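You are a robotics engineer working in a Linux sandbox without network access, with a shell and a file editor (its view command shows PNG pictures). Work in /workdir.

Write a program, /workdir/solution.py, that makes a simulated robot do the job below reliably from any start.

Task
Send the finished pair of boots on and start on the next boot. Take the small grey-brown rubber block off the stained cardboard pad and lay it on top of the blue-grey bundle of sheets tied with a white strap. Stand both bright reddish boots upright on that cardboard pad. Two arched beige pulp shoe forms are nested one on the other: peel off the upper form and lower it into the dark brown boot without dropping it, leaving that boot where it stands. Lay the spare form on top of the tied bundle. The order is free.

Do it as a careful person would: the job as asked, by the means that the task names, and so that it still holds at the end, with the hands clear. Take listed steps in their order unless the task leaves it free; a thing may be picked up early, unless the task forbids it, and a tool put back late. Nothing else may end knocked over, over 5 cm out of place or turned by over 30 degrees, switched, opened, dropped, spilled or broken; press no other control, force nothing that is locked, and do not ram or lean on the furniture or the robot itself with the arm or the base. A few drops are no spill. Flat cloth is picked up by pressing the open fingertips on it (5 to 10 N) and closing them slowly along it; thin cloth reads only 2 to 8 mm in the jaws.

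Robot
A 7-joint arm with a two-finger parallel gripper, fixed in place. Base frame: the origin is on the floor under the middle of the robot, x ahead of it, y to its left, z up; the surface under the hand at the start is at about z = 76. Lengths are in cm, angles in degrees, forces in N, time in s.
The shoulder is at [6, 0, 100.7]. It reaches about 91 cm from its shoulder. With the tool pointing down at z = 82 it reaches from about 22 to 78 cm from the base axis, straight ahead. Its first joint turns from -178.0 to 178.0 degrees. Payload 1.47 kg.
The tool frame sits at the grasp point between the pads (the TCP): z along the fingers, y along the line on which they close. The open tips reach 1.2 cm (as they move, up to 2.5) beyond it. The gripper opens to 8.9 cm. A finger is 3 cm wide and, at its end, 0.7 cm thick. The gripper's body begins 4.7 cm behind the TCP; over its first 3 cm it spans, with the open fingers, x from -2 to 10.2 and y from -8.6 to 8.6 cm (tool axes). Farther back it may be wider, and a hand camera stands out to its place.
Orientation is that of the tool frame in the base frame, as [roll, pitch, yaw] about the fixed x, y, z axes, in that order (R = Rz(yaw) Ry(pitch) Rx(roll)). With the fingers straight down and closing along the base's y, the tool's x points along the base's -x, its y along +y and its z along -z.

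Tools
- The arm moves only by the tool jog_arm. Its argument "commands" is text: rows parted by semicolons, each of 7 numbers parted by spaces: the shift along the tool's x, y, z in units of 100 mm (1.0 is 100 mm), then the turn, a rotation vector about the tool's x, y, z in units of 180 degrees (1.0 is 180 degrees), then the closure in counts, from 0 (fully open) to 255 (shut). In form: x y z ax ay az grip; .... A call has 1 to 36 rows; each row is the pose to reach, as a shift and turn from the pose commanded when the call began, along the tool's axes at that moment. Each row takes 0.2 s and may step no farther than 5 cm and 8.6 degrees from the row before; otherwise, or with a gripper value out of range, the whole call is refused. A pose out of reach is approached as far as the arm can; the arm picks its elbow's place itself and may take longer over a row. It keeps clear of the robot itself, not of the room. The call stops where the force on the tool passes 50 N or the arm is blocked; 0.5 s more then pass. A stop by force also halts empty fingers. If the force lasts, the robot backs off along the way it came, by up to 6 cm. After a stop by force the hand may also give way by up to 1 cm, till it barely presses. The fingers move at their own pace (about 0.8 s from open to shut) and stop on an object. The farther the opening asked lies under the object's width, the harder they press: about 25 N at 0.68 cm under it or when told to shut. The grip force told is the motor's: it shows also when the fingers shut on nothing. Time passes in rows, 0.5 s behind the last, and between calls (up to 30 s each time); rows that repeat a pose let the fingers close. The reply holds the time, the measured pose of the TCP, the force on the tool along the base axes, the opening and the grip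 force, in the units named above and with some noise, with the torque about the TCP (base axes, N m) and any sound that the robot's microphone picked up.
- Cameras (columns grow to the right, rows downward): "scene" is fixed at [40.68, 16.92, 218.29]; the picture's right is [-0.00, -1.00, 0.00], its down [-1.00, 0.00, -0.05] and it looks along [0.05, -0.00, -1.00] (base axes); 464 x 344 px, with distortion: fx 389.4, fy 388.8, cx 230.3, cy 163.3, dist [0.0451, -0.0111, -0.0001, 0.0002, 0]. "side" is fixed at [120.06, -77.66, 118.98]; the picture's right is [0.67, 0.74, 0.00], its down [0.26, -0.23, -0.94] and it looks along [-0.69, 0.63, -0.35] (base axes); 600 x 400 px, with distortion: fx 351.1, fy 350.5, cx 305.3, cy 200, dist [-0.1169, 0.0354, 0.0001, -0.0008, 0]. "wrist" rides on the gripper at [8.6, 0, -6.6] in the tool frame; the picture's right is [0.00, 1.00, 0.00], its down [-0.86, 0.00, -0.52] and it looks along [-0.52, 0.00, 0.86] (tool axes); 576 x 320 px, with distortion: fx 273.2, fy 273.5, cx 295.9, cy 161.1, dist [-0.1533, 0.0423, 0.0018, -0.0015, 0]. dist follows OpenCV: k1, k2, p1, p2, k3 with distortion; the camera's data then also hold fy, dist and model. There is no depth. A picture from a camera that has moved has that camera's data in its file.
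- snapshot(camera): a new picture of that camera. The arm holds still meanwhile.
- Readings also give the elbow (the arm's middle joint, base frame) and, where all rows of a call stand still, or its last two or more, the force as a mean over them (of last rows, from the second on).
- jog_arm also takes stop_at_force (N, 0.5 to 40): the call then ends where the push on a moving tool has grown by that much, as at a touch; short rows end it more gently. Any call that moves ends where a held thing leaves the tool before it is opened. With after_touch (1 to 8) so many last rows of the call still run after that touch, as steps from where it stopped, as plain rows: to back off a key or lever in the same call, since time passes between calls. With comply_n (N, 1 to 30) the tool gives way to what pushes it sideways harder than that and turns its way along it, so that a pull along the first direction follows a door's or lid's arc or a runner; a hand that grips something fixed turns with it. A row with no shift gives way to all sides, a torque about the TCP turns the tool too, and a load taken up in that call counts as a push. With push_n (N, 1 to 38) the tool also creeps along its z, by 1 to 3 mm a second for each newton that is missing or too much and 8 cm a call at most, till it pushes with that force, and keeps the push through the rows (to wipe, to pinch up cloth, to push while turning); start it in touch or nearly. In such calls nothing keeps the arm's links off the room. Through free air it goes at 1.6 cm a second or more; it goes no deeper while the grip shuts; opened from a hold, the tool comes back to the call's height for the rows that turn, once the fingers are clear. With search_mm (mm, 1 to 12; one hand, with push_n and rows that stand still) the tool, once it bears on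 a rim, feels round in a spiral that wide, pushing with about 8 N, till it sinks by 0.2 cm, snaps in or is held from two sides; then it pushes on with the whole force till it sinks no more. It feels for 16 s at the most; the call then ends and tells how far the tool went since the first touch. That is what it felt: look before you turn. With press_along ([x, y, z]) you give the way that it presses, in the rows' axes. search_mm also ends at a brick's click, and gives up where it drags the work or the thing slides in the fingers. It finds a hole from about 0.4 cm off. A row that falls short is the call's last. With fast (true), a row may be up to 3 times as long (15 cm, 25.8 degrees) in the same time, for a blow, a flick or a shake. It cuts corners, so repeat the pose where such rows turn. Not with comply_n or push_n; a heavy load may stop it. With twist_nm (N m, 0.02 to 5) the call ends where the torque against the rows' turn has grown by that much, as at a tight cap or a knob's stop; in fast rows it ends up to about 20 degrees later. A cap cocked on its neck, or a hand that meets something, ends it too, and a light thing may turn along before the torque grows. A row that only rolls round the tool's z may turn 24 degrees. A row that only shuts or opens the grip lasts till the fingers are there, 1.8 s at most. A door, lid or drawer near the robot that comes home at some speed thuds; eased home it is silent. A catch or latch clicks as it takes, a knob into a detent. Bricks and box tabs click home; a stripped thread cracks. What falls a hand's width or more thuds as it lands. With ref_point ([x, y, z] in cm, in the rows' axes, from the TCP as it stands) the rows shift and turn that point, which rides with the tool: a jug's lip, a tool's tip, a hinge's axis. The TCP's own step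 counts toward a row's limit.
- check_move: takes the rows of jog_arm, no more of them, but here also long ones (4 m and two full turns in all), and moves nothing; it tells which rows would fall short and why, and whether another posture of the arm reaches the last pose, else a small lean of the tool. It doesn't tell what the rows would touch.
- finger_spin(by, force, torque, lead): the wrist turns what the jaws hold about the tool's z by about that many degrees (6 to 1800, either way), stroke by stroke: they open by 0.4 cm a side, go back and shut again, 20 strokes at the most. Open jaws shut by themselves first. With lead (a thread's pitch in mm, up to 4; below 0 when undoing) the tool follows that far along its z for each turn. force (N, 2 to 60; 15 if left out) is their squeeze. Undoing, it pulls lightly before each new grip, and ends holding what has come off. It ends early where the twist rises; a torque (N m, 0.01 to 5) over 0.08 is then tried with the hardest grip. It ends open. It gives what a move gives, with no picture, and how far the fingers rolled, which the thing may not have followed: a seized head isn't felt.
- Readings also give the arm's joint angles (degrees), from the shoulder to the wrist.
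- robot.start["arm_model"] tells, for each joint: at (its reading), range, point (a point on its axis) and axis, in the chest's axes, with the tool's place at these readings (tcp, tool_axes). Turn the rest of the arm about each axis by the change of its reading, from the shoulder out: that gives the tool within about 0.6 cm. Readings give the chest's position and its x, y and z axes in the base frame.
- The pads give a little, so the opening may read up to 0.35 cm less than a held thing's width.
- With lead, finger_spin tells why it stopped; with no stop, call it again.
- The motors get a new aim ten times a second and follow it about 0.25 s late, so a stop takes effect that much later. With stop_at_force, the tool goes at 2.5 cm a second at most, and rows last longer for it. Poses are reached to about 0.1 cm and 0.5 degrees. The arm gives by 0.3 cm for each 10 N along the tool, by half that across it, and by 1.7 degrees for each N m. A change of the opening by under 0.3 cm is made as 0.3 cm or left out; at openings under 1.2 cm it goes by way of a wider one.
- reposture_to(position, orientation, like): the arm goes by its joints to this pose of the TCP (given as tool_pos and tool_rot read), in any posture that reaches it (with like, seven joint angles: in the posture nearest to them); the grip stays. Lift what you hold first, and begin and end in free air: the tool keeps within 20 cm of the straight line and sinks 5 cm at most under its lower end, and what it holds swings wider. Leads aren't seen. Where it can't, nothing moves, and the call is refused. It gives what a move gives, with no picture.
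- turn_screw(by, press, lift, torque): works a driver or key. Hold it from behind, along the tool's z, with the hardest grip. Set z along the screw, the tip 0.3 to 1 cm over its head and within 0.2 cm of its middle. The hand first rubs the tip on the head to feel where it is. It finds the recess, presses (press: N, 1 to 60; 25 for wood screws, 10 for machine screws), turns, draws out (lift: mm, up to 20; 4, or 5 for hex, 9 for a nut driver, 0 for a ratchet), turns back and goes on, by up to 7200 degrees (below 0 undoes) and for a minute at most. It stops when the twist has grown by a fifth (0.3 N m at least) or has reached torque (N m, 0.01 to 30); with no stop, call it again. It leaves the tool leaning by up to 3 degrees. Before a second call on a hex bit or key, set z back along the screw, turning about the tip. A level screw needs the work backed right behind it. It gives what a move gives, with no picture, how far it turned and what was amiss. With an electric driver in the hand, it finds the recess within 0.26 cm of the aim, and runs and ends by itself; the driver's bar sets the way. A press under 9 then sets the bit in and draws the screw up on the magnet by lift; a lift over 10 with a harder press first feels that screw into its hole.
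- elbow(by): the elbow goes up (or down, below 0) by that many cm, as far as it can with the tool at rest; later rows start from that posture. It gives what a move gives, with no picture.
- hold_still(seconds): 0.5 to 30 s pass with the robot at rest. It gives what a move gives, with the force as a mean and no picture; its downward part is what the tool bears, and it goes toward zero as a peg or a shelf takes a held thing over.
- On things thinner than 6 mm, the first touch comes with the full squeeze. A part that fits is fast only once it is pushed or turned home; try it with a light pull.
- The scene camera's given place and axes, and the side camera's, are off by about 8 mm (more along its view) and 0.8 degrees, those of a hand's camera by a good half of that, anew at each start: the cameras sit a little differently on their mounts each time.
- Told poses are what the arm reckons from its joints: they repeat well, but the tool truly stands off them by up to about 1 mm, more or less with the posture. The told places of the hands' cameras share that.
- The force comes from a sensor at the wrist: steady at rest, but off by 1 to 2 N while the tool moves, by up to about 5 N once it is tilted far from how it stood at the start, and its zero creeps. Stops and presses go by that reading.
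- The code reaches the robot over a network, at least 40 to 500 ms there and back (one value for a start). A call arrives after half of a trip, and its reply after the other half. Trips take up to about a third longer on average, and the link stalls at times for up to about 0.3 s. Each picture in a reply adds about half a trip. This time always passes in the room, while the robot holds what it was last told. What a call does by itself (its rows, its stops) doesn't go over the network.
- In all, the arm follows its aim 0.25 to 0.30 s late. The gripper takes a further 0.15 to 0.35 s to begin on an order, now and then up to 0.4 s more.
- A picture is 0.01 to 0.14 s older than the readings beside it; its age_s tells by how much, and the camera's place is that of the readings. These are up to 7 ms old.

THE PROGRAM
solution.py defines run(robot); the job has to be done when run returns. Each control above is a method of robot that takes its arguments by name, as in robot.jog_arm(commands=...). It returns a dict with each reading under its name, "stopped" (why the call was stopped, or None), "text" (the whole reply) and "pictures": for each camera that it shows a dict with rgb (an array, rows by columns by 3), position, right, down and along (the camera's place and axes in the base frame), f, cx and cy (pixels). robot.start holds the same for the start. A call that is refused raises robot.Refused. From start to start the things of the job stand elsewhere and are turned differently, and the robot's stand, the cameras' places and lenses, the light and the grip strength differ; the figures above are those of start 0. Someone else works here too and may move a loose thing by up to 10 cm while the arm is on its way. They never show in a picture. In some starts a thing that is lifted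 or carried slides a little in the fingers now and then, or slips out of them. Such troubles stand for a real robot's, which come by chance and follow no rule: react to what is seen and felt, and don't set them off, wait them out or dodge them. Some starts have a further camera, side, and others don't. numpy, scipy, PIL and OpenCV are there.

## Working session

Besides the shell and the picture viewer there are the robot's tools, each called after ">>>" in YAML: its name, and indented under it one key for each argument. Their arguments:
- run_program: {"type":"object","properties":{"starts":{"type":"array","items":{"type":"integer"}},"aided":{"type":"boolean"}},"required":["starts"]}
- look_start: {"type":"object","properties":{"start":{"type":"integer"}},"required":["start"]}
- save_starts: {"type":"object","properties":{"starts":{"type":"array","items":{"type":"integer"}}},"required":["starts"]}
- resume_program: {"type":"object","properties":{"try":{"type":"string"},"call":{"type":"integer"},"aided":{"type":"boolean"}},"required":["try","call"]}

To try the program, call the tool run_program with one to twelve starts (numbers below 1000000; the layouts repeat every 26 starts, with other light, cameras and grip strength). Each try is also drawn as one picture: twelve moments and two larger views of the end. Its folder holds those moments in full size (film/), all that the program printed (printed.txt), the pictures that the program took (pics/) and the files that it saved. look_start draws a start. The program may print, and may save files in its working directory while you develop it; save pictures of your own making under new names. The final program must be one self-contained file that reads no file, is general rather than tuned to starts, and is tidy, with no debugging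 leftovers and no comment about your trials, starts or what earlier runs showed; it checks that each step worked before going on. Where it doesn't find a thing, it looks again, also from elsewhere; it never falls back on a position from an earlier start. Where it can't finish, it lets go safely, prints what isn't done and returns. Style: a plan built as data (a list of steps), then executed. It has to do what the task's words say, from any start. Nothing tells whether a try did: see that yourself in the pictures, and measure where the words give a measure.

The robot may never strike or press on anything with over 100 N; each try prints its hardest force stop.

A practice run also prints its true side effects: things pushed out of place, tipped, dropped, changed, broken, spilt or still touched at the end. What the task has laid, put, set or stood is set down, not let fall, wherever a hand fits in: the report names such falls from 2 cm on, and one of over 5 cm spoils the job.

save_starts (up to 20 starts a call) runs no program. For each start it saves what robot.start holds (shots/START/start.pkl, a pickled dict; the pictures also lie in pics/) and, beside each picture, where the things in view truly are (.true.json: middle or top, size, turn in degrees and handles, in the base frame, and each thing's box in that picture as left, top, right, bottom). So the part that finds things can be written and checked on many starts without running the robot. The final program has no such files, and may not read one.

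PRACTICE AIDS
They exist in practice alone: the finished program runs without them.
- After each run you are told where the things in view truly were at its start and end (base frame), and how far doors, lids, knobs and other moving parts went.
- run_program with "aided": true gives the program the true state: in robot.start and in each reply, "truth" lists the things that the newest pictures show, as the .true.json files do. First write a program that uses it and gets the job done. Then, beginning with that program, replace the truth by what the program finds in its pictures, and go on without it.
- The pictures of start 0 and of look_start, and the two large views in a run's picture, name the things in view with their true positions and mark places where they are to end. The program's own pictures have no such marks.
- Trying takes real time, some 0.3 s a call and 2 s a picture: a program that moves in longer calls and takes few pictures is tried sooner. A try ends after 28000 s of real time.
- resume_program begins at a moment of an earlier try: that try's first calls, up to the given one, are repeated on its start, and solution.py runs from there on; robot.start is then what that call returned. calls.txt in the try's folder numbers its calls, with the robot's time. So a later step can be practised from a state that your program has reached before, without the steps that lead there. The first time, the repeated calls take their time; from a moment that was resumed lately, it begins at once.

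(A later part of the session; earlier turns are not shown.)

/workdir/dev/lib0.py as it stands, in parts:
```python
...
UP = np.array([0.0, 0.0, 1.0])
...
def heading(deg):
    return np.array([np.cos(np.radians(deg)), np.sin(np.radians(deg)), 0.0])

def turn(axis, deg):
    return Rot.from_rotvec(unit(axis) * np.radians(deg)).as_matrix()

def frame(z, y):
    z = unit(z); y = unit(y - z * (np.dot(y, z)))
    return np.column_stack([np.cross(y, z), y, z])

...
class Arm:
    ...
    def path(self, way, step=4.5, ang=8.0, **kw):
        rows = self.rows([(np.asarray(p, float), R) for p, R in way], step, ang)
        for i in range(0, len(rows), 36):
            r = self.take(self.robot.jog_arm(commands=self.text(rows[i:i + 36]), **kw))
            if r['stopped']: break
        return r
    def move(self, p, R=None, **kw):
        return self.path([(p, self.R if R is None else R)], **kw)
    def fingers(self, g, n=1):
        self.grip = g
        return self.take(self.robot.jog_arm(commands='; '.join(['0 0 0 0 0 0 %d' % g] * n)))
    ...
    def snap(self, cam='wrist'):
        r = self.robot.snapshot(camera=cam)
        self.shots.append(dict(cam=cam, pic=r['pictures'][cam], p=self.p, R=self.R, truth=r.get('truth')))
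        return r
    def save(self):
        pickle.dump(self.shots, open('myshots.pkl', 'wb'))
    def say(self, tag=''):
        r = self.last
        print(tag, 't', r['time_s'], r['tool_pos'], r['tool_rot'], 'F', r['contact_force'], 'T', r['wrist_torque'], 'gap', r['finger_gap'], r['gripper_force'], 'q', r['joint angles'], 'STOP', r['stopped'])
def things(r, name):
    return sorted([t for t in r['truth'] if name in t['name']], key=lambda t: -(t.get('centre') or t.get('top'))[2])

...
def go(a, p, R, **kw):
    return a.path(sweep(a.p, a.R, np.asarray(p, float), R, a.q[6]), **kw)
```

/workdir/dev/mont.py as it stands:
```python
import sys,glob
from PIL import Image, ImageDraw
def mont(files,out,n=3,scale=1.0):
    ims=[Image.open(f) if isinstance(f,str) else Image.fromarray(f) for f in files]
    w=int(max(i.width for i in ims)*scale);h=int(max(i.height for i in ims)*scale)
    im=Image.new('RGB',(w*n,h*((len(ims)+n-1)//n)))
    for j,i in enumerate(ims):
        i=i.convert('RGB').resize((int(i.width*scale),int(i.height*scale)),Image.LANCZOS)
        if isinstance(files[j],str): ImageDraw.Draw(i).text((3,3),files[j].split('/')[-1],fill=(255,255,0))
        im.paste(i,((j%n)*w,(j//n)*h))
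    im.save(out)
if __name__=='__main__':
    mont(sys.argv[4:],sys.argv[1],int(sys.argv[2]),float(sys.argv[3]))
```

View /workdir/dev/m.png

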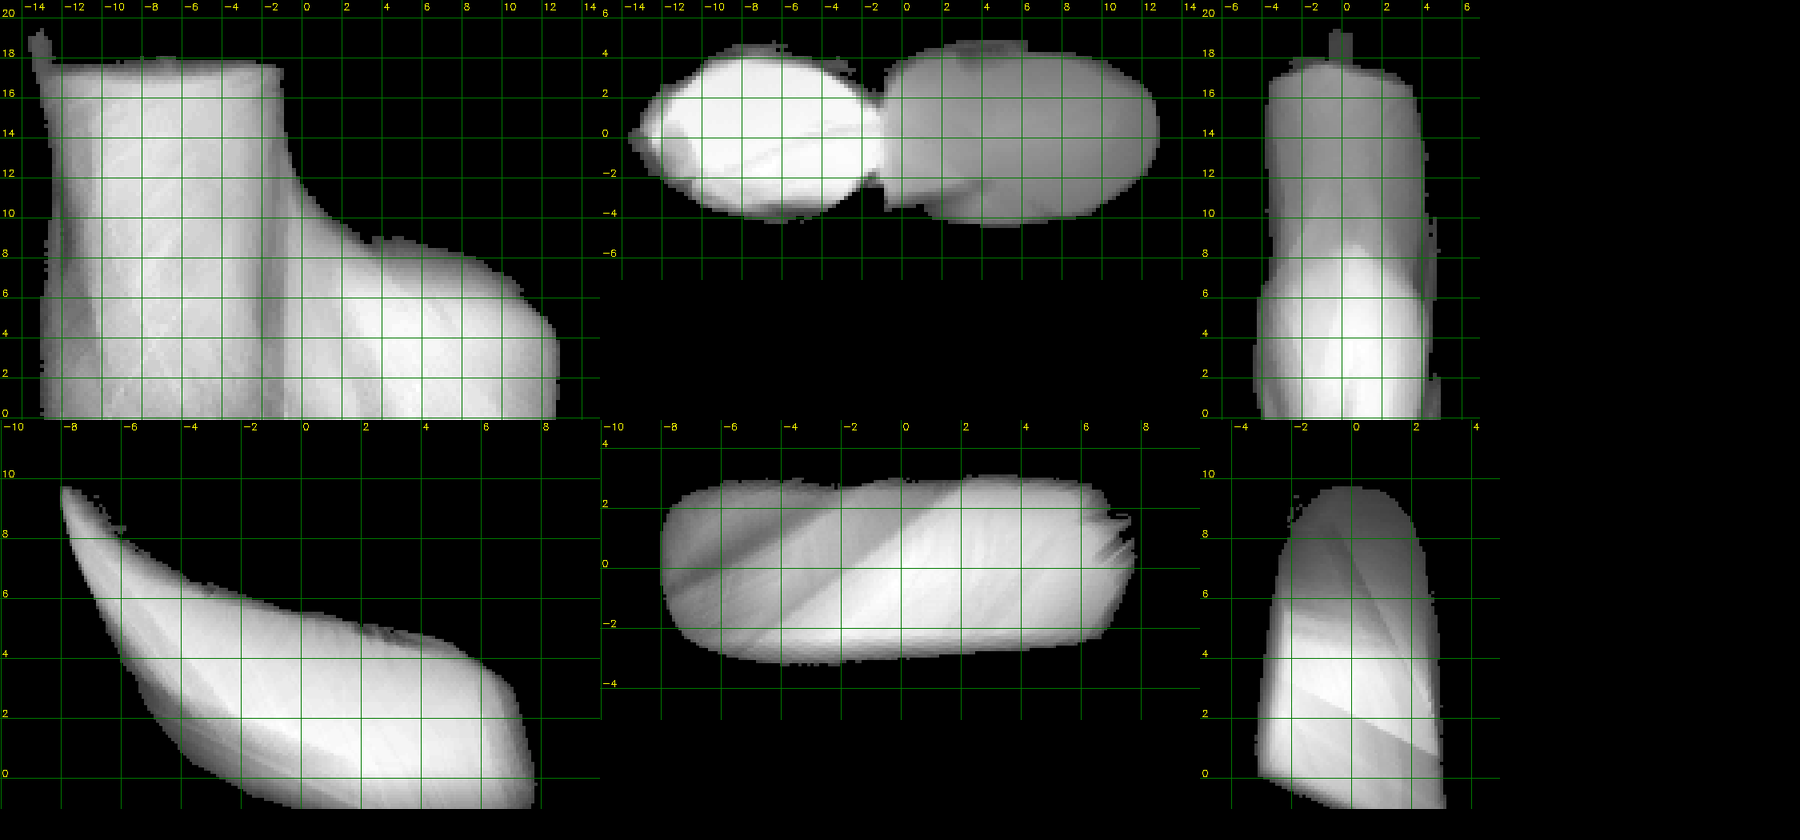

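```bash
cd /workdir; cat > dev/e4.py <<'E'
def pitched(yaw, pitch):
    h = heading(yaw)
    return frame(h*np.cos(np.radians(pitch)) - UP*np.sin(np.radians(pitch)), np.cross(h, UP))
def cnt(gap): return int(round(255*(1-gap/8.88)))
def tell(a):
    a.snap(); r=a.snap('side')
    for t in things(r,'pulp')+things(r,'dark'): print('    ',t['name'],t['centre'],t['yaw'],t['tilt'],t['foot_top_z'])
def run(robot):
    a = Arm(robot)
    o = np.array([45.7,-26.1,76.0]); yaw=10; h=heading(yaw)
    R = pitched(yaw, 40); p = o + h*-5.3 + UP*5.0
    go(a, p - R[:,2]*6 + UP*20, pitched(yaw,70)); a.say('over')
    go(a, p - R[:,2]*6, R); a.say('pre'); tell(a)
    a.move(p,R,stop_at_force=5); a.say('at'); tell(a)
    for g in (7,6.5,6.1,5.7,5.3):
        a.fingers(cnt(g)); a.say(g)
    tell(a)
    a.move(p+UP*1.5,R,step=.3); a.say('lift'); tell(a)
    a.move(p+UP*8,R,step=1); a.say('lift'); tell(a)
    a.move(p+UP*25,pitched(yaw,110)); a.say('lift'); tell(a)
    a.save()
E
cat dev/lib0.py dev/e4.py > solution.py
```

```text
(no output)
```

>>> run_program:
  starts: [3]
  aided: true

```text
start 3: the program ran to its end; ended at 24 s after 23 calls; force stops 0; side effects: form next is still touched; form next is still touched; picture: runs/006_start3/film.png
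truly, at the start (base frame, cm): crepe rubber block middle [70.0, 7.0, 77.0], turned -90.0 degrees; tied sheet bundle top [46.3, 60.5, 81.5], turned 86.0 degrees; reddish right boot middle [48.4, -11.3, 85.8], turned -23.0 degrees; stained cardboard pad middle [75.0, -5.0, 75.7], turned -90.0 degrees; reddish left boot middle [50.5, -1.9, 85.9], turned -16.0 degrees; pulp shoe form middle [45.7, -26.1, 81.3], turned 10.0 degrees; dark right boot middle [47.9, 16.1, 85.8], turned 10.0 degrees; pulp shoe form middle [45.7, -26.1, 80.9], turned 10.0 degrees
truly, at the end (base frame, cm): crepe rubber block middle [70.0, 7.0, 77.0], turned -90.0 degrees; tied sheet bundle top [46.3, 60.5, 81.5], turned 86.0 degrees; reddish right boot middle [48.4, -11.3, 85.8], turned -23.0 degrees; stained cardboard pad middle [75.0, -5.0, 75.7], turned -90.0 degrees; reddish left boot middle [50.5, -1.9, 85.9], turned -16.0 degrees; pulp shoe form middle [42.8, -26.5, 100.4], turned 11.0 degrees; dark right boot middle [47.9, 16.1, 85.8], turned 10.0 degrees; pulp shoe form middle [42.2, -26.6, 100.5], turned 11.0 degrees; clear form bag middle [46.4, -50.2, 78.5]
6.3]
     dark right boot [47.9, 16.1, 85.8] 10.0 0 [76.0, 95.7]
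at t 11.1 [40.43, -27.11, 80.98] [-179.9, -50.2, 10.0] F [-0.1, 0.2, 0.3] T [0.03, 0.05, -0.04] gap 8.88 0.1 q [43.7, -53.1, -106.7, 153.8, -6.9, 0.0, -78.5] STOP None
     pulp shoe form [46.3, -26.0, 81.2] 10.0 4 [75.7, 86.7]
     pulp shoe form [46.0, -26.0, 80.9] 10.0 3 [75.4, 86.3]
     dark right boot [47.9, 16.1, 85.8] 10.0 0 [76.0, 95.7]
7 t 12.8 [40.45, -27.12, 80.96] [-179.9, -50.2, 10.0] F [0.0, 0.5, -0.2] T [0.03, -0.01, -0.06] gap 7.01 0.1 q [43.8, -53.1, -106.7, 153.7, -6.9, -0.1, -78.5] STOP None
6.5 t 14.0 [40.45, -27.12, 80.96] [-179.9, -50.2, 10.0] F [-0.1, 0.2, -0.1] T [0.04, 0.0, -0.04] gap 6.56 0.4 q [43.8, -53.1, -106.7, 153.7, -6.9, -0.1, -78.5] STOP None
6.1 t 15.2 [40.45, -27.13, 80.97] [-179.9, -50.2, 10.1] F [-0.4, 0.0, 0.1] T [0.05, -0.04, -0.03] gap 6.53 11.8 q [43.7, -53.1, -106.7, 153.7, -6.9, -0.1, -78.5] STOP None
5.7 t 16.2 [40.44, -27.13, 80.97] [-180.0, -50.2, 10.1] F [-0.4, 0.3, -0.2] T [0.04, -0.04, -0.06] gap 6.53 27.1 q [43.7, -53.1, -106.7, 153.7, -6.9, -0.1, -78.5] STOP None
5.3 t 17.1 [40.44, -27.13, 80.97] [-180.0, -50.2, 10.1] F [-0.2, 0.3, -0.1] T [0.04, -0.02, -0.04] gap 6.53 26.9 q [43.7, -53.1, -106.7, 153.7, -6.9, -0.1, -78.5] STOP None
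     pulp shoe form [46.4, -26.0, 81.2] 11.0 4 [75.7, 86.7]
     pulp shoe form [46.1, -26.1, 80.9] 11.0 3 [75.4, 86.3]
     dark right boot [47.9, 16.1, 85.8] 10.0 0 [76.0, 95.7]
lift t 19.1 [40.48, -27.0, 82.55] [-179.5, -49.8, 9.7] F [-0.1, -0.3, -0.6] T [0.1, -0.02, 0.01] gap 6.53 27.6 q [41.2, -51.2, -102.7, 154.2, -6.2, 2.1, -76.3] STOP None
     pulp shoe form [46.4, -25.9, 82.8] 11.0 3 [77.3, 88.2]
     pulp shoe form [46.1, -25.9, 82.3] 11.0 2 [77.0, 87.5]
     dark right boot [47.9, 16.1, 85.8] 10.0 0 [76.0, 95.7]
lift t 21.3 [40.48, -27.02, 88.93] [179.9, -50.1, 10.0] F [-0.3, 0.0, -0.2] T [0.07, 0.01, -0.02] gap 6.53 27.0 q [29.6, -48.5, -87.2, 154.7, -4.8, 10.4, -69.8] STOP None
     pulp shoe form [46.4, -25.9, 89.1] 11.0 4 [83.7, 94.6]
     pulp shoe form [46.1, -26.0, 88.7] 11.0 2 [83.4, 93.9]
     dark right boot [47.9, 16.1, 85.8] 10.0 0 [76.0, 95.7]
lift t 24.0 [40.49, -27.0, 106.01] [179.8, 19.8, 9.8] F [0.1, 0.3, 0.2] T [-0.07, 0.0, 0.01] gap 6.53 27.2 q [16.3, 6.1, -49.8, 96.2, -9.1, 94.2, -43.3] STOP None
     pulp shoe form [42.2, -26.6, 100.5] 11.0 68 [91.4, 109.6]
     pulp shoe form [42.7, -26.5, 100.4] 11.0 66 [91.3, 109.6]
     dark right boot [47.9, 16.1, 85.8] 10.0 0 [76.0, 95.7]
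```

```bash
cd /workdir; head -8 runs/006_start3/printed.txt;  cp runs/006_start3/myshots.pkl data/hold3.pkl; python3 - <<'E'
import sys; sys.path.insert(0,'/workdir/dev')
from mont import *; import pickle, numpy as np, cv2
S=pickle.load(open('/workdir/runs/006_start3/myshots.pkl','rb'))
ims=[S[i]['pic']['rgb'] for i in (2,8,10)]+[cv2.resize(S[i]['pic']['rgb'][y:y+160,100:388],None,fx=2,fy=2) for i,y in ((3,170),(9,150),(11,90))]
mont(ims,'/workdir/dev/m.png',3,1)
E
```

```text
over t 6.2 [36.01, -27.81, 104.86] [-179.8, -20.1, 9.9] F [0.2, -0.3, -0.2] T [0.07, 0.04, 0.02] gap 8.88 0.0 q [5.4, -34.5, -46.1, 129.5, -10.2, 62.3, -44.4] STOP None
pre t 7.9 [35.93, -27.79, 84.86] [179.5, -49.9, 10.5] F [0.0, 0.5, -0.3] T [0.04, 0.01, -0.06] gap 8.88 0.2 q [24.7, -51.5, -94.6, 157.4, -7.9, 11.3, -78.0] STOP None
     pulp shoe form [45.7, -26.1, 81.3] 10.0 3 [75.8, 86.7]
     pulp shoe form [45.7, -26.1, 80.9] 10.0 3 [75.4, 86.3]
     dark right boot [47.9, 16.1, 85.8] 10.0 0 [76.0, 95.7]
at t 11.1 [40.43, -27.11, 80.98] [-179.9, -50.2, 10.0] F [-0.1, 0.2, 0.3] T [0.03, 0.05, -0.04] gap 8.88 0.1 q [43.7, -53.1, -106.7, 153.8, -6.9, 0.0, -78.5] STOP None
     pulp shoe form [46.3, -26.0, 81.2] 10.0 4 [75.7, 86.7]
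     pulp shoe form [46.0, -26.0, 80.9] 10.0 3 [75.4, 86.3]
```

View /workdir/dev/m.png

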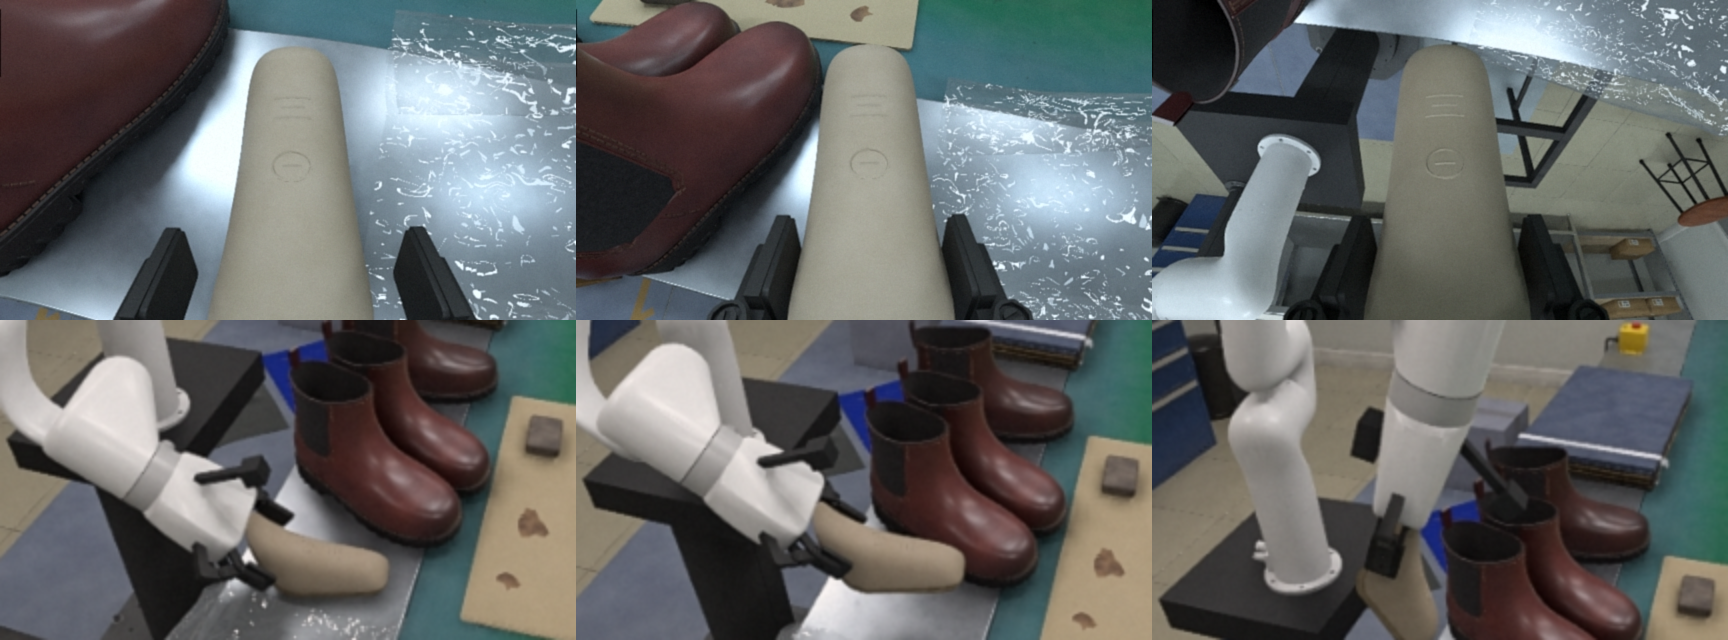

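```bash
cd /workdir; cat >> dev/lib0.py <<'E'
def pitched(yaw, pitch):
    h = heading(yaw)
    return frame(h*np.cos(np.radians(pitch)) - UP*np.sin(np.radians(pitch)), np.cross(h, UP))
def cnt(gap): return int(round(255*(1-gap/8.88)))
def forms(a):
    r=a.robot.snapshot(camera='side'); return things(r,'pulp')
def fs(F): return ' | '.join('%s y%d t%d'%(t['centre'],t['yaw'],t['tilt']) for t in F)
E
cat > dev/e5.py <<'E'
def run(robot):
    a = Arm(robot)
    yaw=10
    go(a, np.array([45,-27,105.]), pitched(yaw,90))
    F=forms(a); out=[]
    for x,z in [(0,7.0),(0,6.3),(0,5.5),(0,4.5),(0,3.2),(4,6.0),(4,5.2),(4,4),(-2.5,7.5),(-2.5,6.7),(-2.5,5.7),(-5.5,9),(-5.5,8),(-5.5,7)]:
        o=np.array(F[0]['centre']); o[2]=76; yaw=F[0]['yaw']; h=heading(yaw)
        R = pitched(yaw, 90); p = o + h*x + UP*z
        a.path([(p+UP*4,R),(p,R)],step=2)
        r=a.fingers(255); g=r['finger_gap']
        r=a.move(p+UP*2,R,step=.5); 
        T=things(r,'pulp')
        s='%s %s gap %.2f %.2f  %s'%(x,z,g,r['finger_gap'],fs(T))
        a.move(p,R,step=.5); a.fingers(0); r=a.move(p+UP*4,R); F=forms(a)
        print(s,' -> ',fs(F))
E
cat dev/lib0.py dev/e5.py > solution.py
```

```text
(no output)
```

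>>> run_program:
  starts: [3]
  aided: true

```text
start 3: the program ran to its end; ended at 133 s after 100 calls; force stops 0; side effects: none; picture: runs/007_start3/film.png
truly, at the start (base frame, cm): crepe rubber block middle [70.0, 7.0, 77.0], turned -90.0 degrees; tied sheet bundle top [46.3, 60.5, 81.5], turned 86.0 degrees; reddish right boot middle [48.4, -11.3, 85.8], turned -23.0 degrees; stained cardboard pad middle [75.0, -5.0, 75.7], turned -90.0 degrees; reddish left boot middle [50.5, -1.9, 85.9], turned -16.0 degrees; pulp shoe form middle [45.7, -26.1, 81.3], turned 10.0 degrees; dark right boot middle [47.9, 16.1, 85.8], turned 10.0 degrees; pulp shoe form middle [45.7, -26.1, 80.9], turned 10.0 degrees
truly, at the end (base frame, cm): crepe rubber block middle [70.0, 7.0, 77.0], turned -90.0 degrees; tied sheet bundle top [46.3, 60.5, 81.5], turned 86.0 degrees; reddish right boot middle [48.4, -11.3, 85.8], turned -23.0 degrees; stained cardboard pad middle [75.0, -5.0, 75.7], turned -90.0 degrees; reddish left boot middle [50.5, -1.9, 85.9], turned -16.0 degrees; pulp shoe form middle [47.3, -25.7, 81.2], turned 11.0 degrees; dark right boot middle [47.9, 16.1, 85.8], turned 10.0 degrees; pulp shoe form middle [46.8, -25.8, 80.9], turned 11.0 degrees; clear form bag middle [46.3, -50.1, 78.1]
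0 7.0 gap 2.32 2.24  [44.9, -26.2, 81.5] y10 t9 | [44.9, -26.2, 81.0] y10 t9  ->  [45.4, -26.2, 81.3] y10 t3 | [45.3, -26.2, 80.9] y10 t3
0 6.3 gap 5.09 5.09  [45.4, -26.2, 83.3] y10 t3 | [45.3, -26.2, 80.9] y10 t3  ->  [45.4, -26.1, 81.3] y11 t3 | [45.3, -26.2, 80.9] y11 t3
0 5.5 gap 5.47 5.47  [45.3, -26.1, 83.3] y11 t3 | [45.3, -26.0, 80.9] y11 t3  ->  [45.3, -26.1, 81.3] y11 t3 | [45.2, -26.1, 80.9] y11 t3
0 4.5 gap 5.89 5.89  [45.2, -26.1, 83.2] y11 t3 | [45.2, -26.1, 80.9] y11 t3  ->  [45.2, -26.1, 81.3] y11 t3 | [45.2, -26.1, 80.9] y11 t3
0 3.2 gap 6.48 6.48  [45.3, -26.0, 83.3] y11 t3 | [45.2, -26.1, 80.9] y11 t3  ->  [45.2, -26.0, 81.3] y12 t3 | [45.2, -26.1, 80.9] y12 t3
4 6.0 gap 2.37 2.27  [44.5, -26.1, 81.5] y12 t3 | [44.4, -26.1, 81.0] y12 t3  ->  [44.6, -26.1, 81.3] y12 t3 | [44.5, -26.1, 80.9] y12 t3
4 5.2 gap 5.09 5.09  [44.5, -26.1, 83.3] y12 t3 | [44.5, -26.1, 80.9] y12 t3  ->  [44.5, -26.0, 81.3] y12 t3 | [44.5, -26.0, 80.9] y12 t3
4 4 gap 5.68 5.68  [44.4, -26.0, 83.3] y13 t4 | [44.4, -26.0, 80.9] y12 t3  ->  [44.5, -26.0, 81.3] y12 t3 | [44.4, -26.0, 80.9] y12 t3
-2.5 7.5 gap 2.24 2.21  [43.8, -26.0, 82.5] y12 t28 | [43.9, -26.0, 82.1] y12 t28  ->  [46.9, -25.7, 81.3] y12 t3 | [46.8, -25.7, 80.9] y12 t3
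-2.5 6.7 gap 5.36 5.36  [46.8, -25.6, 83.2] y12 t3 | [46.7, -25.7, 80.9] y12 t3  ->  [46.9, -25.7, 81.3] y12 t3 | [46.7, -25.7, 80.9] y12 t3
-2.5 5.7 gap 5.79 5.79  [46.9, -25.6, 83.2] y12 t3 | [46.7, -25.7, 80.9] y12 t3  ->  [46.9, -25.7, 81.2] y12 t4 | [46.8, -25.7, 80.9] y12 t3
-5.5 9 gap 5.31 5.31  [47.0, -25.7, 83.2] y11 t3 | [46.8, -25.7, 80.9] y12 t3  ->  [47.1, -25.8, 81.2] y11 t4 | [46.8, -25.8, 80.9] y11 t3
-5.5 8 gap 5.63 5.63  [47.1, -25.8, 83.4] y11 t4 | [46.8, -25.8, 80.9] y11 t3  ->  [47.1, -25.7, 81.2] y11 t4 | [46.7, -25.8, 80.9] y11 t3
-5.5 7 gap 5.92 5.92  [47.2, -25.6, 83.2] y11 t4 | [46.8, -25.7, 82.5] y11 t1  ->  [47.3, -25.7, 81.2] y11 t4 | [46.8, -25.8, 80.9] y11 t3
```

```bash
cd /workdir; cat > dev/e6.py <<'E'
def run(robot):
    a = Arm(robot)
    go(a, np.array([33,12,108.]), pitched(43,90))
    a.snap('side')
    def B():
        t=things(a.last,'dark')[0]; o=np.array(t['centre']); o[2]=76; return o,turn(UP,t['yaw']),t['yaw']
    def st(): return fs(things(a.last,'dark'))
    a.fingers(255)
    for x,z in [(-6.84,17.6),(-8.3,17.6),(-5.3,17.6),(-6.84,16)]:
        o,M,yaw=B(); R=pitched(yaw,90); p=o+M@[x,-.14,z]
        a.path([(p+UP*4,R),(p,R)],step=2)
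        for g in (4,4.4,4.8,5.2,5.6,6.0,6.4,6.8):
            r=a.fingers(cnt(g))
            if r['finger_gap']<g-.15: break
        print('inner',x,z,r['finger_gap'],r['gripper_force'],r['contact_force'],st())
        a.fingers(200); a.move(p+UP*5,R)
    a.fingers(0)
    def test(name,loc,Rl,g0):
        o,M,yaw=B(); R=M@Rl; p=o+M@np.array(loc)
        a.grip=cnt(g0)
        go(a,p+UP*7,R); f0=np.array(a.fingers(a.grip,4)['contact_force']); t0=np.array(a.last['wrist_torque']); r=a.move(p,R,step=1.5); s0=st()
        r=a.fingers(255); print(name,'gap',r['finger_gap'],r['gripper_force'],r['contact_force'],s0,'>',st())
        a.move(p+UP*4,R,step=1); r=a.fingers(255,10); print('   up',r['finger_gap'],(r['contact_force']-f0).round(1),(M.T@(r['wrist_torque']-t0)).round(2),st())
        r=a.move(p,R,stop_at_force=6); a.fingers(cnt(g0)); a.move(p+UP*7,R,step=1.5); print('   end',st())
    test('outer',[-6.84,-.14,15.5],pitched(0,90),8.88)
    test('outer45',[-6.84,-.14,15.7],pitched(0,55),8.88)
    test('side',[-6.84,-3.85,15.5],pitched(0,90),3)
    test('side45',[-6.84,-3.85,15.7],pitched(0,50),3)
    test('sidefront',[-3.8,-3.3,15.5],pitched(20,90),3)
    test('sidefront45',[-3.8,-3.3,15.7],pitched(20,45),3)
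    test('front',[-1,-.14,16],pitched(90,90),3)
    test('front45',[-1,-.14,16.6],pitched(90,45),3.5)
E
cat dev/lib0.py dev/e6.py > solution.py
```

```text
(no output)
```

>>> run_program:
  starts: [0]
  aided: true

```text
start 0: the program ran to its end; ended at 198 s after 114 calls; force stops 0; side effects: none; picture: runs/008_start0/film.png
truly, at the start (base frame, cm): crepe rubber block middle [77.9, -29.9, 77.0], turned 78.0 degrees; tied sheet bundle top [38.3, 59.0, 81.5], turned 107.0 degrees; reddish right boot middle [38.4, -26.3, 85.8], turned -23.0 degrees; stained cardboard pad middle [75.5, -17.1, 75.7], turned 78.0 degrees; reddish left boot middle [40.5, -16.9, 85.9], turned -16.0 degrees; pulp shoe form middle [35.7, -41.1, 81.3], turned 10.0 degrees; dark right boot middle [38.4, 16.5, 85.8], turned 43.0 degrees; pulp shoe form middle [35.7, -41.1, 80.9], turned 10.0 degrees
truly, at the end (base frame, cm): crepe rubber block middle [77.9, -29.9, 77.0], turned 78.0 degrees; tied sheet bundle top [38.3, 59.0, 81.5], turned 107.0 degrees; reddish right boot middle [38.4, -26.3, 85.8], turned -23.0 degrees; stained cardboard pad middle [75.5, -17.1, 75.7], turned 78.0 degrees; reddish left boot middle [40.5, -16.9, 85.9], turned -16.0 degrees; pulp shoe form middle [35.7, -41.1, 81.3], turned 10.0 degrees; dark right boot middle [34.9, 13.1, 85.8], turned 55.0 degrees; pulp shoe form middle [35.7, -41.1, 80.9], turned 10.0 degrees
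inner -6.84 17.6 6.92 0.0 [-0.5, -0.7, 1.3] [38.2, 16.3, 85.8] y43 t0
inner -8.3 17.6 6.95 0.0 [-0.5, 0.3, 1.0] [37.9, 16.1, 85.8] y43 t0
inner -5.3 17.6 6.84 0.1 [-0.5, -0.1, -3.2] [38.0, 16.0, 85.9] y44 t0
inner -6.84 16 4.24 0.1 [1.1, -0.5, -0.1] [38.6, 15.5, 85.8] y46 t0
outer gap 7.88 24.5 [0.5, -0.1, 0.2] [38.6, 15.5, 85.8] y46 t0 > [38.6, 15.5, 85.8] y46 t0
   up 7.88 [ 0.  -0.2 -3.6] [0.02 0.05 0.01] [37.6, 14.5, 88.3] y46 t16
   end [38.6, 15.5, 85.8] y46 t0
outer45 gap 7.88 25.3 [0.1, 0.2, 0.1] [38.6, 15.5, 85.8] y46 t0 > [38.6, 15.5, 85.8] y46 t0
   up 7.88 [ 0.   0.2 -4.6] [-0.    0.26 -0.01] [38.5, 15.4, 89.7] y46 t2
   end [38.4, 15.2, 85.8] y46 t0
side gap 0.47 23.6 [0.4, -0.3, 0.2] [38.4, 15.2, 85.8] y46 t0 > [38.0, 15.2, 85.8] y49 t0
   up 0.47 [ 0.3 -0.2 -4.7] [-0.14  0.25 -0.01] [38.0, 15.3, 89.7] y49 t1
   end [38.1, 15.4, 85.8] y49 t0
side45 gap 0.61 25.0 [1.2, 1.7, 6.4] [38.1, 15.4, 85.9] y50 t0 > [38.4, 15.1, 85.9] y48 t0
   up 0.61 [-0.2 -0.1 -4.7] [-0.18  0.21 -0.02] [38.1, 15.4, 89.5] y48 t1
   end [38.2, 15.3, 85.8] y48 t0
sidefront gap 0.61 24.6 [0.1, -1.8, 0.0] [38.2, 15.3, 85.8] y48 t0 > [38.0, 15.3, 85.9] y49 t0
   up 0.51 [-0.2  0.1 -4.7] [-0.21  0.09 -0.01] [37.4, 15.3, 89.9] y52 t4
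   end [37.5, 15.3, 85.8] y55 t0
sidefront45 gap 0.72 24.6 [1.0, -1.9, -0.1] [37.5, 15.3, 85.8] y55 t0 > [37.5, 15.4, 86.0] y54 t1
   up 0.68 [-0.1  0.  -4.3] [-0.19  0.12  0.  ] [37.1, 15.5, 90.0] y55 t4
   end [37.0, 15.5, 85.8] y58 t0
front gap 1.01 24.7 [1.6, 1.8, 1.2] [37.0, 15.5, 85.8] y58 t0 > [36.9, 15.3, 86.0] y60 t1
   up 0.76 [ 0.2  0.1 -4.6] [-0.01 -0.08 -0.01] [36.3, 14.7, 89.6] y59 t8
   end [36.4, 14.6, 85.8] y59 t0
front45 gap 1.96 25.1 [-1.1, -2.1, 1.9] [36.4, 14.6, 85.8] y59 t0 > [36.3, 14.9, 85.9] y58 t0
   up 1.77 [ 0.1  0.1 -4.8] [ 0.01 -0.05  0.  ] [36.0, 14.5, 89.5] y57 t7
   end [34.9, 13.1, 85.8] y55 t0
```

```bash
cd /workdir; head -8 runs/008_start0/printed.txt
```

```text
inner -6.84 17.6 6.92 0.0 [-0.5, -0.7, 1.3] [38.2, 16.3, 85.8] y43 t0
inner -8.3 17.6 6.95 0.0 [-0.5, 0.3, 1.0] [37.9, 16.1, 85.8] y43 t0
inner -5.3 17.6 6.84 0.1 [-0.5, -0.1, -3.2] [38.0, 16.0, 85.9] y44 t0
inner -6.84 16 4.24 0.1 [1.1, -0.5, -0.1] [38.6, 15.5, 85.8] y46 t0
outer gap 7.88 24.5 [0.5, -0.1, 0.2] [38.6, 15.5, 85.8] y46 t0 > [38.6, 15.5, 85.8] y46 t0
   up 7.88 [ 0.  -0.2 -3.6] [0.02 0.05 0.01] [37.6, 14.5, 88.3] y46 t16
   end [38.6, 15.5, 85.8] y46 t0
outer45 gap 7.88 25.3 [0.1, 0.2, 0.1] [38.6, 15.5, 85.8] y46 t0 > [38.6, 15.5, 85.8] y46 t0
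```

```bash
cd /workdir; cat > dev/e7.py <<'E'
def squeeze(a, start, under=0.35):
    g=start
    while g>3:
        r=a.fingers(cnt(g))
        if r['gripper_force']>2: break
        g-=0.35
    if r['gripper_force']<6: r=a.fingers(cnt(g-0.32))
    return r
def run(robot):
    a = Arm(robot)
    yaw=10
    go(a, np.array([40,-27,105.]), pitched(yaw,70))
    F=forms(a)
    o=np.array(F[0]['centre']); o[2]=76; yaw=F[0]['yaw']; h=heading(yaw)
    ph=55; G=np.array([-6.0,0,6.4])
    R = pitched(yaw, ph); tip=o+turn(UP,yaw)@G; p = tip-2.1*R[:,2]
    a.grip=cnt(7.5)
    a.path([(p-R[:,2]*6,R),(p,R)],step=2)
    def st(tag): 
        r=a.last; print(tag,'gap',r['finger_gap'],r['gripper_force'],r['contact_force'],fs(things(r,'pulp')+things(r,'dark')),r['stopped'] or '')
    st('at'); squeeze(a,6.2); st('grip')
    a.move(p+UP*2,R,step=.5); st('lift')
    a.move(p+UP*27,R,step=3); st('lift'); a.snap()
    ob=np.array([47.9,16.1,76]); yb=10; M=turn(UP,yb)
    def pose(x,z,th):
        R=pitched(yb,ph+th); return ob+M@[x,-.14,z]-2.1*R[:,2],R
    go(a,*pose(-6.8,35,68)); a.say(); a.snap(); a.snap('side'); st('over')
    for x,z,th in [(-6.8,32,68),(-6,29,68),(-5,26,68),(-4.5,24,68),(-4.3,22,66),(-4.6,20.5,60),(-5.2,19.5,54),(-5.8,18.5,46),(-6.3,17.7,40),(-6.6,17,35)]:
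        a.move(*pose(x,z,th),step=1,ang=3,stop_at_force=6); st(str((x,z,th))); 
        if z in(29,24,19.5,17): a.snap(); a.snap('side')
        if a.last['stopped']: break
    a.fingers(cnt(a.last['finger_gap']+.6)); st('open')
    a.move(a.p-a.R[:,2]*6,step=1); st('back'); a.snap(); a.snap('side')
    a.save()
E
cat dev/lib0.py dev/e7.py > solution.py
```

```text
(no output)
```

>>> run_program:
  starts: [3]
  aided: true

```text
start 3: the program ran to its end; ended at 34 s after 26 calls; force stops 0; side effects: form next was dropped, not set down; picture: runs/009_start3/film.png
truly, at the start (base frame, cm): crepe rubber block middle [70.0, 7.0, 77.0], turned -90.0 degrees; tied sheet bundle top [46.3, 60.5, 81.5], turned 86.0 degrees; reddish right boot middle [48.4, -11.3, 85.8], turned -23.0 degrees; stained cardboard pad middle [75.0, -5.0, 75.7], turned -90.0 degrees; reddish left boot middle [50.5, -1.9, 85.9], turned -16.0 degrees; pulp shoe form middle [45.7, -26.1, 81.3], turned 10.0 degrees; dark right boot middle [47.9, 16.1, 85.8], turned 10.0 degrees; pulp shoe form middle [45.7, -26.1, 80.9], turned 10.0 degrees
truly, at the end (base frame, cm): crepe rubber block middle [70.0, 7.0, 77.0], turned -90.0 degrees; tied sheet bundle top [46.3, 60.5, 81.5], turned 86.0 degrees; reddish right boot middle [48.4, -11.3, 85.8], turned -23.0 degrees; stained cardboard pad middle [75.0, -5.0, 75.7], turned -90.0 degrees; reddish left boot middle [50.5, -1.9, 85.9], turned -16.0 degrees; pulp shoe form middle [46.0, 15.5, 87.6], turned 8.0 degrees; dark right boot middle [47.9, 16.1, 85.8], turned 10.0 degrees; pulp shoe form middle [44.3, 15.2, 92.9], turned 7.0 degrees
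at gap 7.49 0.2 [0.1, 0.2, 0.1] [45.7, -26.1, 81.3] y10 t3 | [45.7, -26.1, 80.9] y10 t3 | [47.9, 16.1, 85.8] y10 t0 
grip gap 5.6 11.2 [0.0, 0.2, 0.3] [45.8, -26.0, 81.3] y9 t4 | [45.6, -26.0, 80.9] y9 t3 | [47.9, 16.1, 85.8] y10 t0 
lift gap 5.6 12.1 [-0.3, 0.1, 0.2] [45.9, -26.1, 83.3] y9 t3 | [45.8, -26.1, 82.8] y9 t2 | [47.9, 16.1, 85.8] y10 t0 
lift gap 5.6 12.0 [-0.2, 0.0, -0.7] [45.8, -26.1, 108.2] y9 t3 | [45.6, -26.1, 107.7] y9 t2 | [47.9, 16.1, 85.8] y10 t0 
 t 21.7 [42.27, 14.95, 112.64] [179.5, 33.0, 9.8] F [0.0, 0.0, -0.1] T [-0.04, -0.01, -0.01] gap 5.6 12.7 q [18.3, 14.2, 0.8, 72.6, 5.5, 125.7, 11.1] STOP None
over gap 5.6 12.7 [0.0, 0.0, -0.1] [42.4, 14.9, 104.7] y8 t65 | [41.8, 14.8, 104.7] y8 t66 | [47.9, 16.1, 85.8] y10 t0 
(-6.8, 32, 68) gap 5.6 12.0 [-0.6, 0.8, 0.4] [42.4, 15.1, 101.9] y9 t64 | [41.9, 15.0, 101.8] y9 t66 | [47.9, 16.1, 85.8] y10 t0 
(-6, 29, 68) gap 5.6 11.2 [0.1, 0.8, -0.4] [43.2, 15.1, 98.8] y10 t65 | [42.6, 15.0, 98.7] y10 t66 | [47.9, 16.1, 85.8] y10 t0 
(-5, 26, 68) gap 5.6 11.9 [-0.4, 0.3, -0.5] [44.3, 15.1, 95.9] y8 t65 | [43.7, 15.0, 95.8] y8 t66 | [47.9, 16.1, 85.8] y10 t0 
(-4.5, 24, 68) gap 5.6 11.7 [0.0, 0.4, -0.2] [44.6, 15.4, 93.9] y8 t65 | [44.1, 15.3, 93.8] y8 t66 | [47.9, 16.1, 85.8] y10 t0 
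(-4.3, 22, 66) gap 5.6 12.1 [-0.6, 1.0, -1.0] [44.2, 15.2, 92.9] y8 t67 | [44.9, 15.4, 92.7] y9 t65 | [47.9, 16.1, 85.8] y10 t0 stopped in row 3: the force on the tool changed by as much as was asked; the commanded pose now lies on the row's line, as far along as the tool got
open gap 6.21 0.2 [-0.2, 0.3, -0.2] [44.3, 15.2, 92.9] y7 t67 | [46.0, 15.5, 87.6] y8 t72 | [47.9, 16.1, 85.8] y10 t0 
back gap 6.21 0.2 [-0.1, 0.7, -0.1] [44.3, 15.2, 92.9] y7 t67 | [46.0, 15.5, 87.6] y8 t72 | [47.9, 16.1, 85.8] y10 t0
```

```bash
cd /workdir; d=$(ls -d runs/* | tail -1); head -7 $d/printed.txt; python3 - $d <<'E'
import sys; sys.path.insert(0,'/workdir/dev')
from mont import *; import pickle, numpy as np, cv2
S=pickle.load(open(sys.argv[1]+'/myshots.pkl','rb'))
ims=[s['pic']['rgb'][:,136:456] for s in S[1:] if s['cam']=='wrist']+[cv2.resize(s['pic']['rgb'][60:220,220:380],None,fx=2,fy=2) for s in S if s['cam']=='side']
mont(ims,'/workdir/dev/m.png',len(ims)//2,1)
E
```

```text
at gap 7.49 0.2 [0.1, 0.2, 0.1] [45.7, -26.1, 81.3] y10 t3 | [45.7, -26.1, 80.9] y10 t3 | [47.9, 16.1, 85.8] y10 t0 
grip gap 5.6 11.2 [0.0, 0.2, 0.3] [45.8, -26.0, 81.3] y9 t4 | [45.6, -26.0, 80.9] y9 t3 | [47.9, 16.1, 85.8] y10 t0 
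lift gap 5.6 12.1 [-0.3, 0.1, 0.2] [45.9, -26.1, 83.3] y9 t3 | [45.8, -26.1, 82.8] y9 t2 | [47.9, 16.1, 85.8] y10 t0 
lift gap 5.6 12.0 [-0.2, 0.0, -0.7] [45.8, -26.1, 108.2] y9 t3 | [45.6, -26.1, 107.7] y9 t2 | [47.9, 16.1, 85.8] y10 t0 
 t 21.7 [42.27, 14.95, 112.64] [179.5, 33.0, 9.8] F [0.0, 0.0, -0.1] T [-0.04, -0.01, -0.01] gap 5.6 12.7 q [18.3, 14.2, 0.8, 72.6, 5.5, 125.7, 11.1] STOP None
over gap 5.6 12.7 [0.0, 0.0, -0.1] [42.4, 14.9, 104.7] y8 t65 | [41.8, 14.8, 104.7] y8 t66 | [47.9, 16.1, 85.8] y10 t0 
(-6.8, 32, 68) gap 5.6 12.0 [-0.6, 0.8, 0.4] [42.4, 15.1, 101.9] y9 t64 | [41.9, 15.0, 101.8] y9 t66 | [47.9, 16.1, 85.8] y10 t0 
```

View /workdir/dev/m.png

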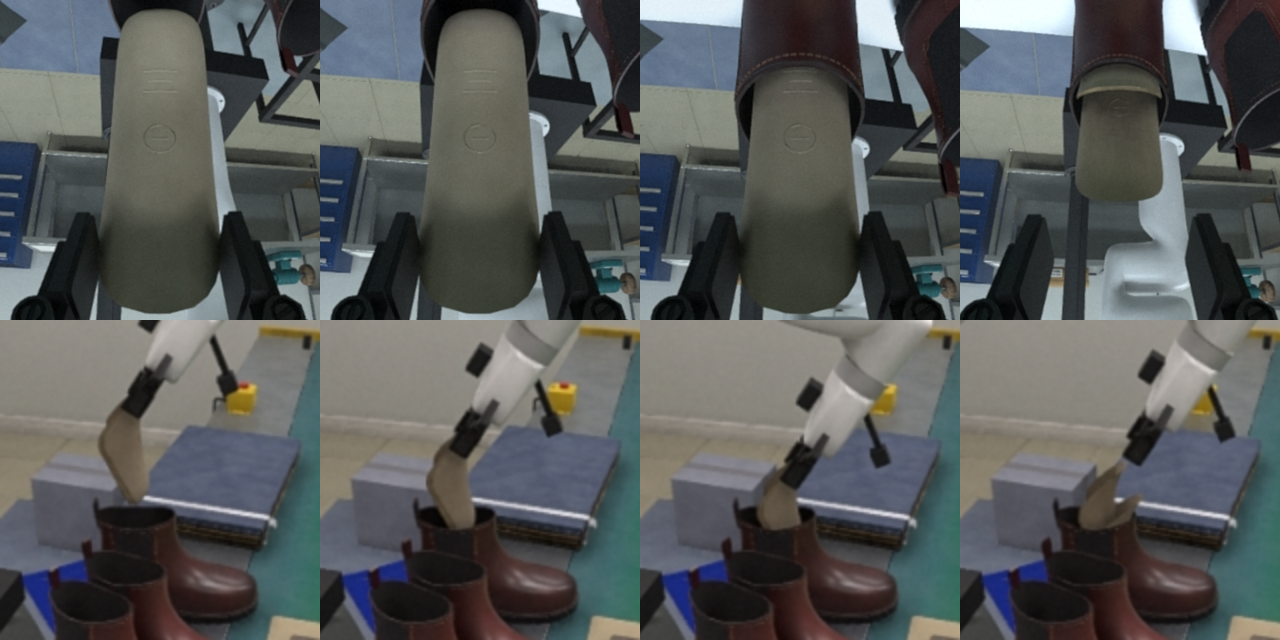

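>>> look_start:
  start: 2

```text
time_s: 0.0
tool_pos: [36.36, -8.76, 127.69]
tool_rot: [180.0, 0.0, 180.0]
contact_force: [0.0, 0.0, 0.0]
wrist_torque: [0.0, 0.0, 0.0]
finger_gap: 8.88
gripper_force: 0.0
joint angles: [-39.7, -17.5, 16.0, 80.2, 5.3, 116.5, 157.9]
elbow: [3.79, 3.71, 130.21]
chest position: [0.0, 0.0, 100.71]
chest axes: [[1.0, 0.0, 0.0], [0.0, 1.0, 0.0], [0.0, 0.0, 1.0]]
pictures: runs/010_start2/pics/000_scene.png, runs/010_start2/pics/000_wrist.png, runs/010_start2/pics/000_side.png
```

```bash
cd /workdir; ls . pics runs/009_start3/film
```

```text
.:
data
dev
pics
runs
shots
solution.py
start0

pics:

runs/009_start3/film:
00_0s.png
01_6s.png
02_6s.png
03_12s.png
04_12s.png
05_19s.png
06_19s.png
07_24s.png
08_24s.png
09_29s.png
10_29s.png
11_34s.png
```

```bash
cd /workdir; python3 dev/mont.py dev/m.png 2 1.5 runs/010_start2/pics/000_wrist.png runs/010_start2/pics/000_side.png
```

```text
(no output)
```

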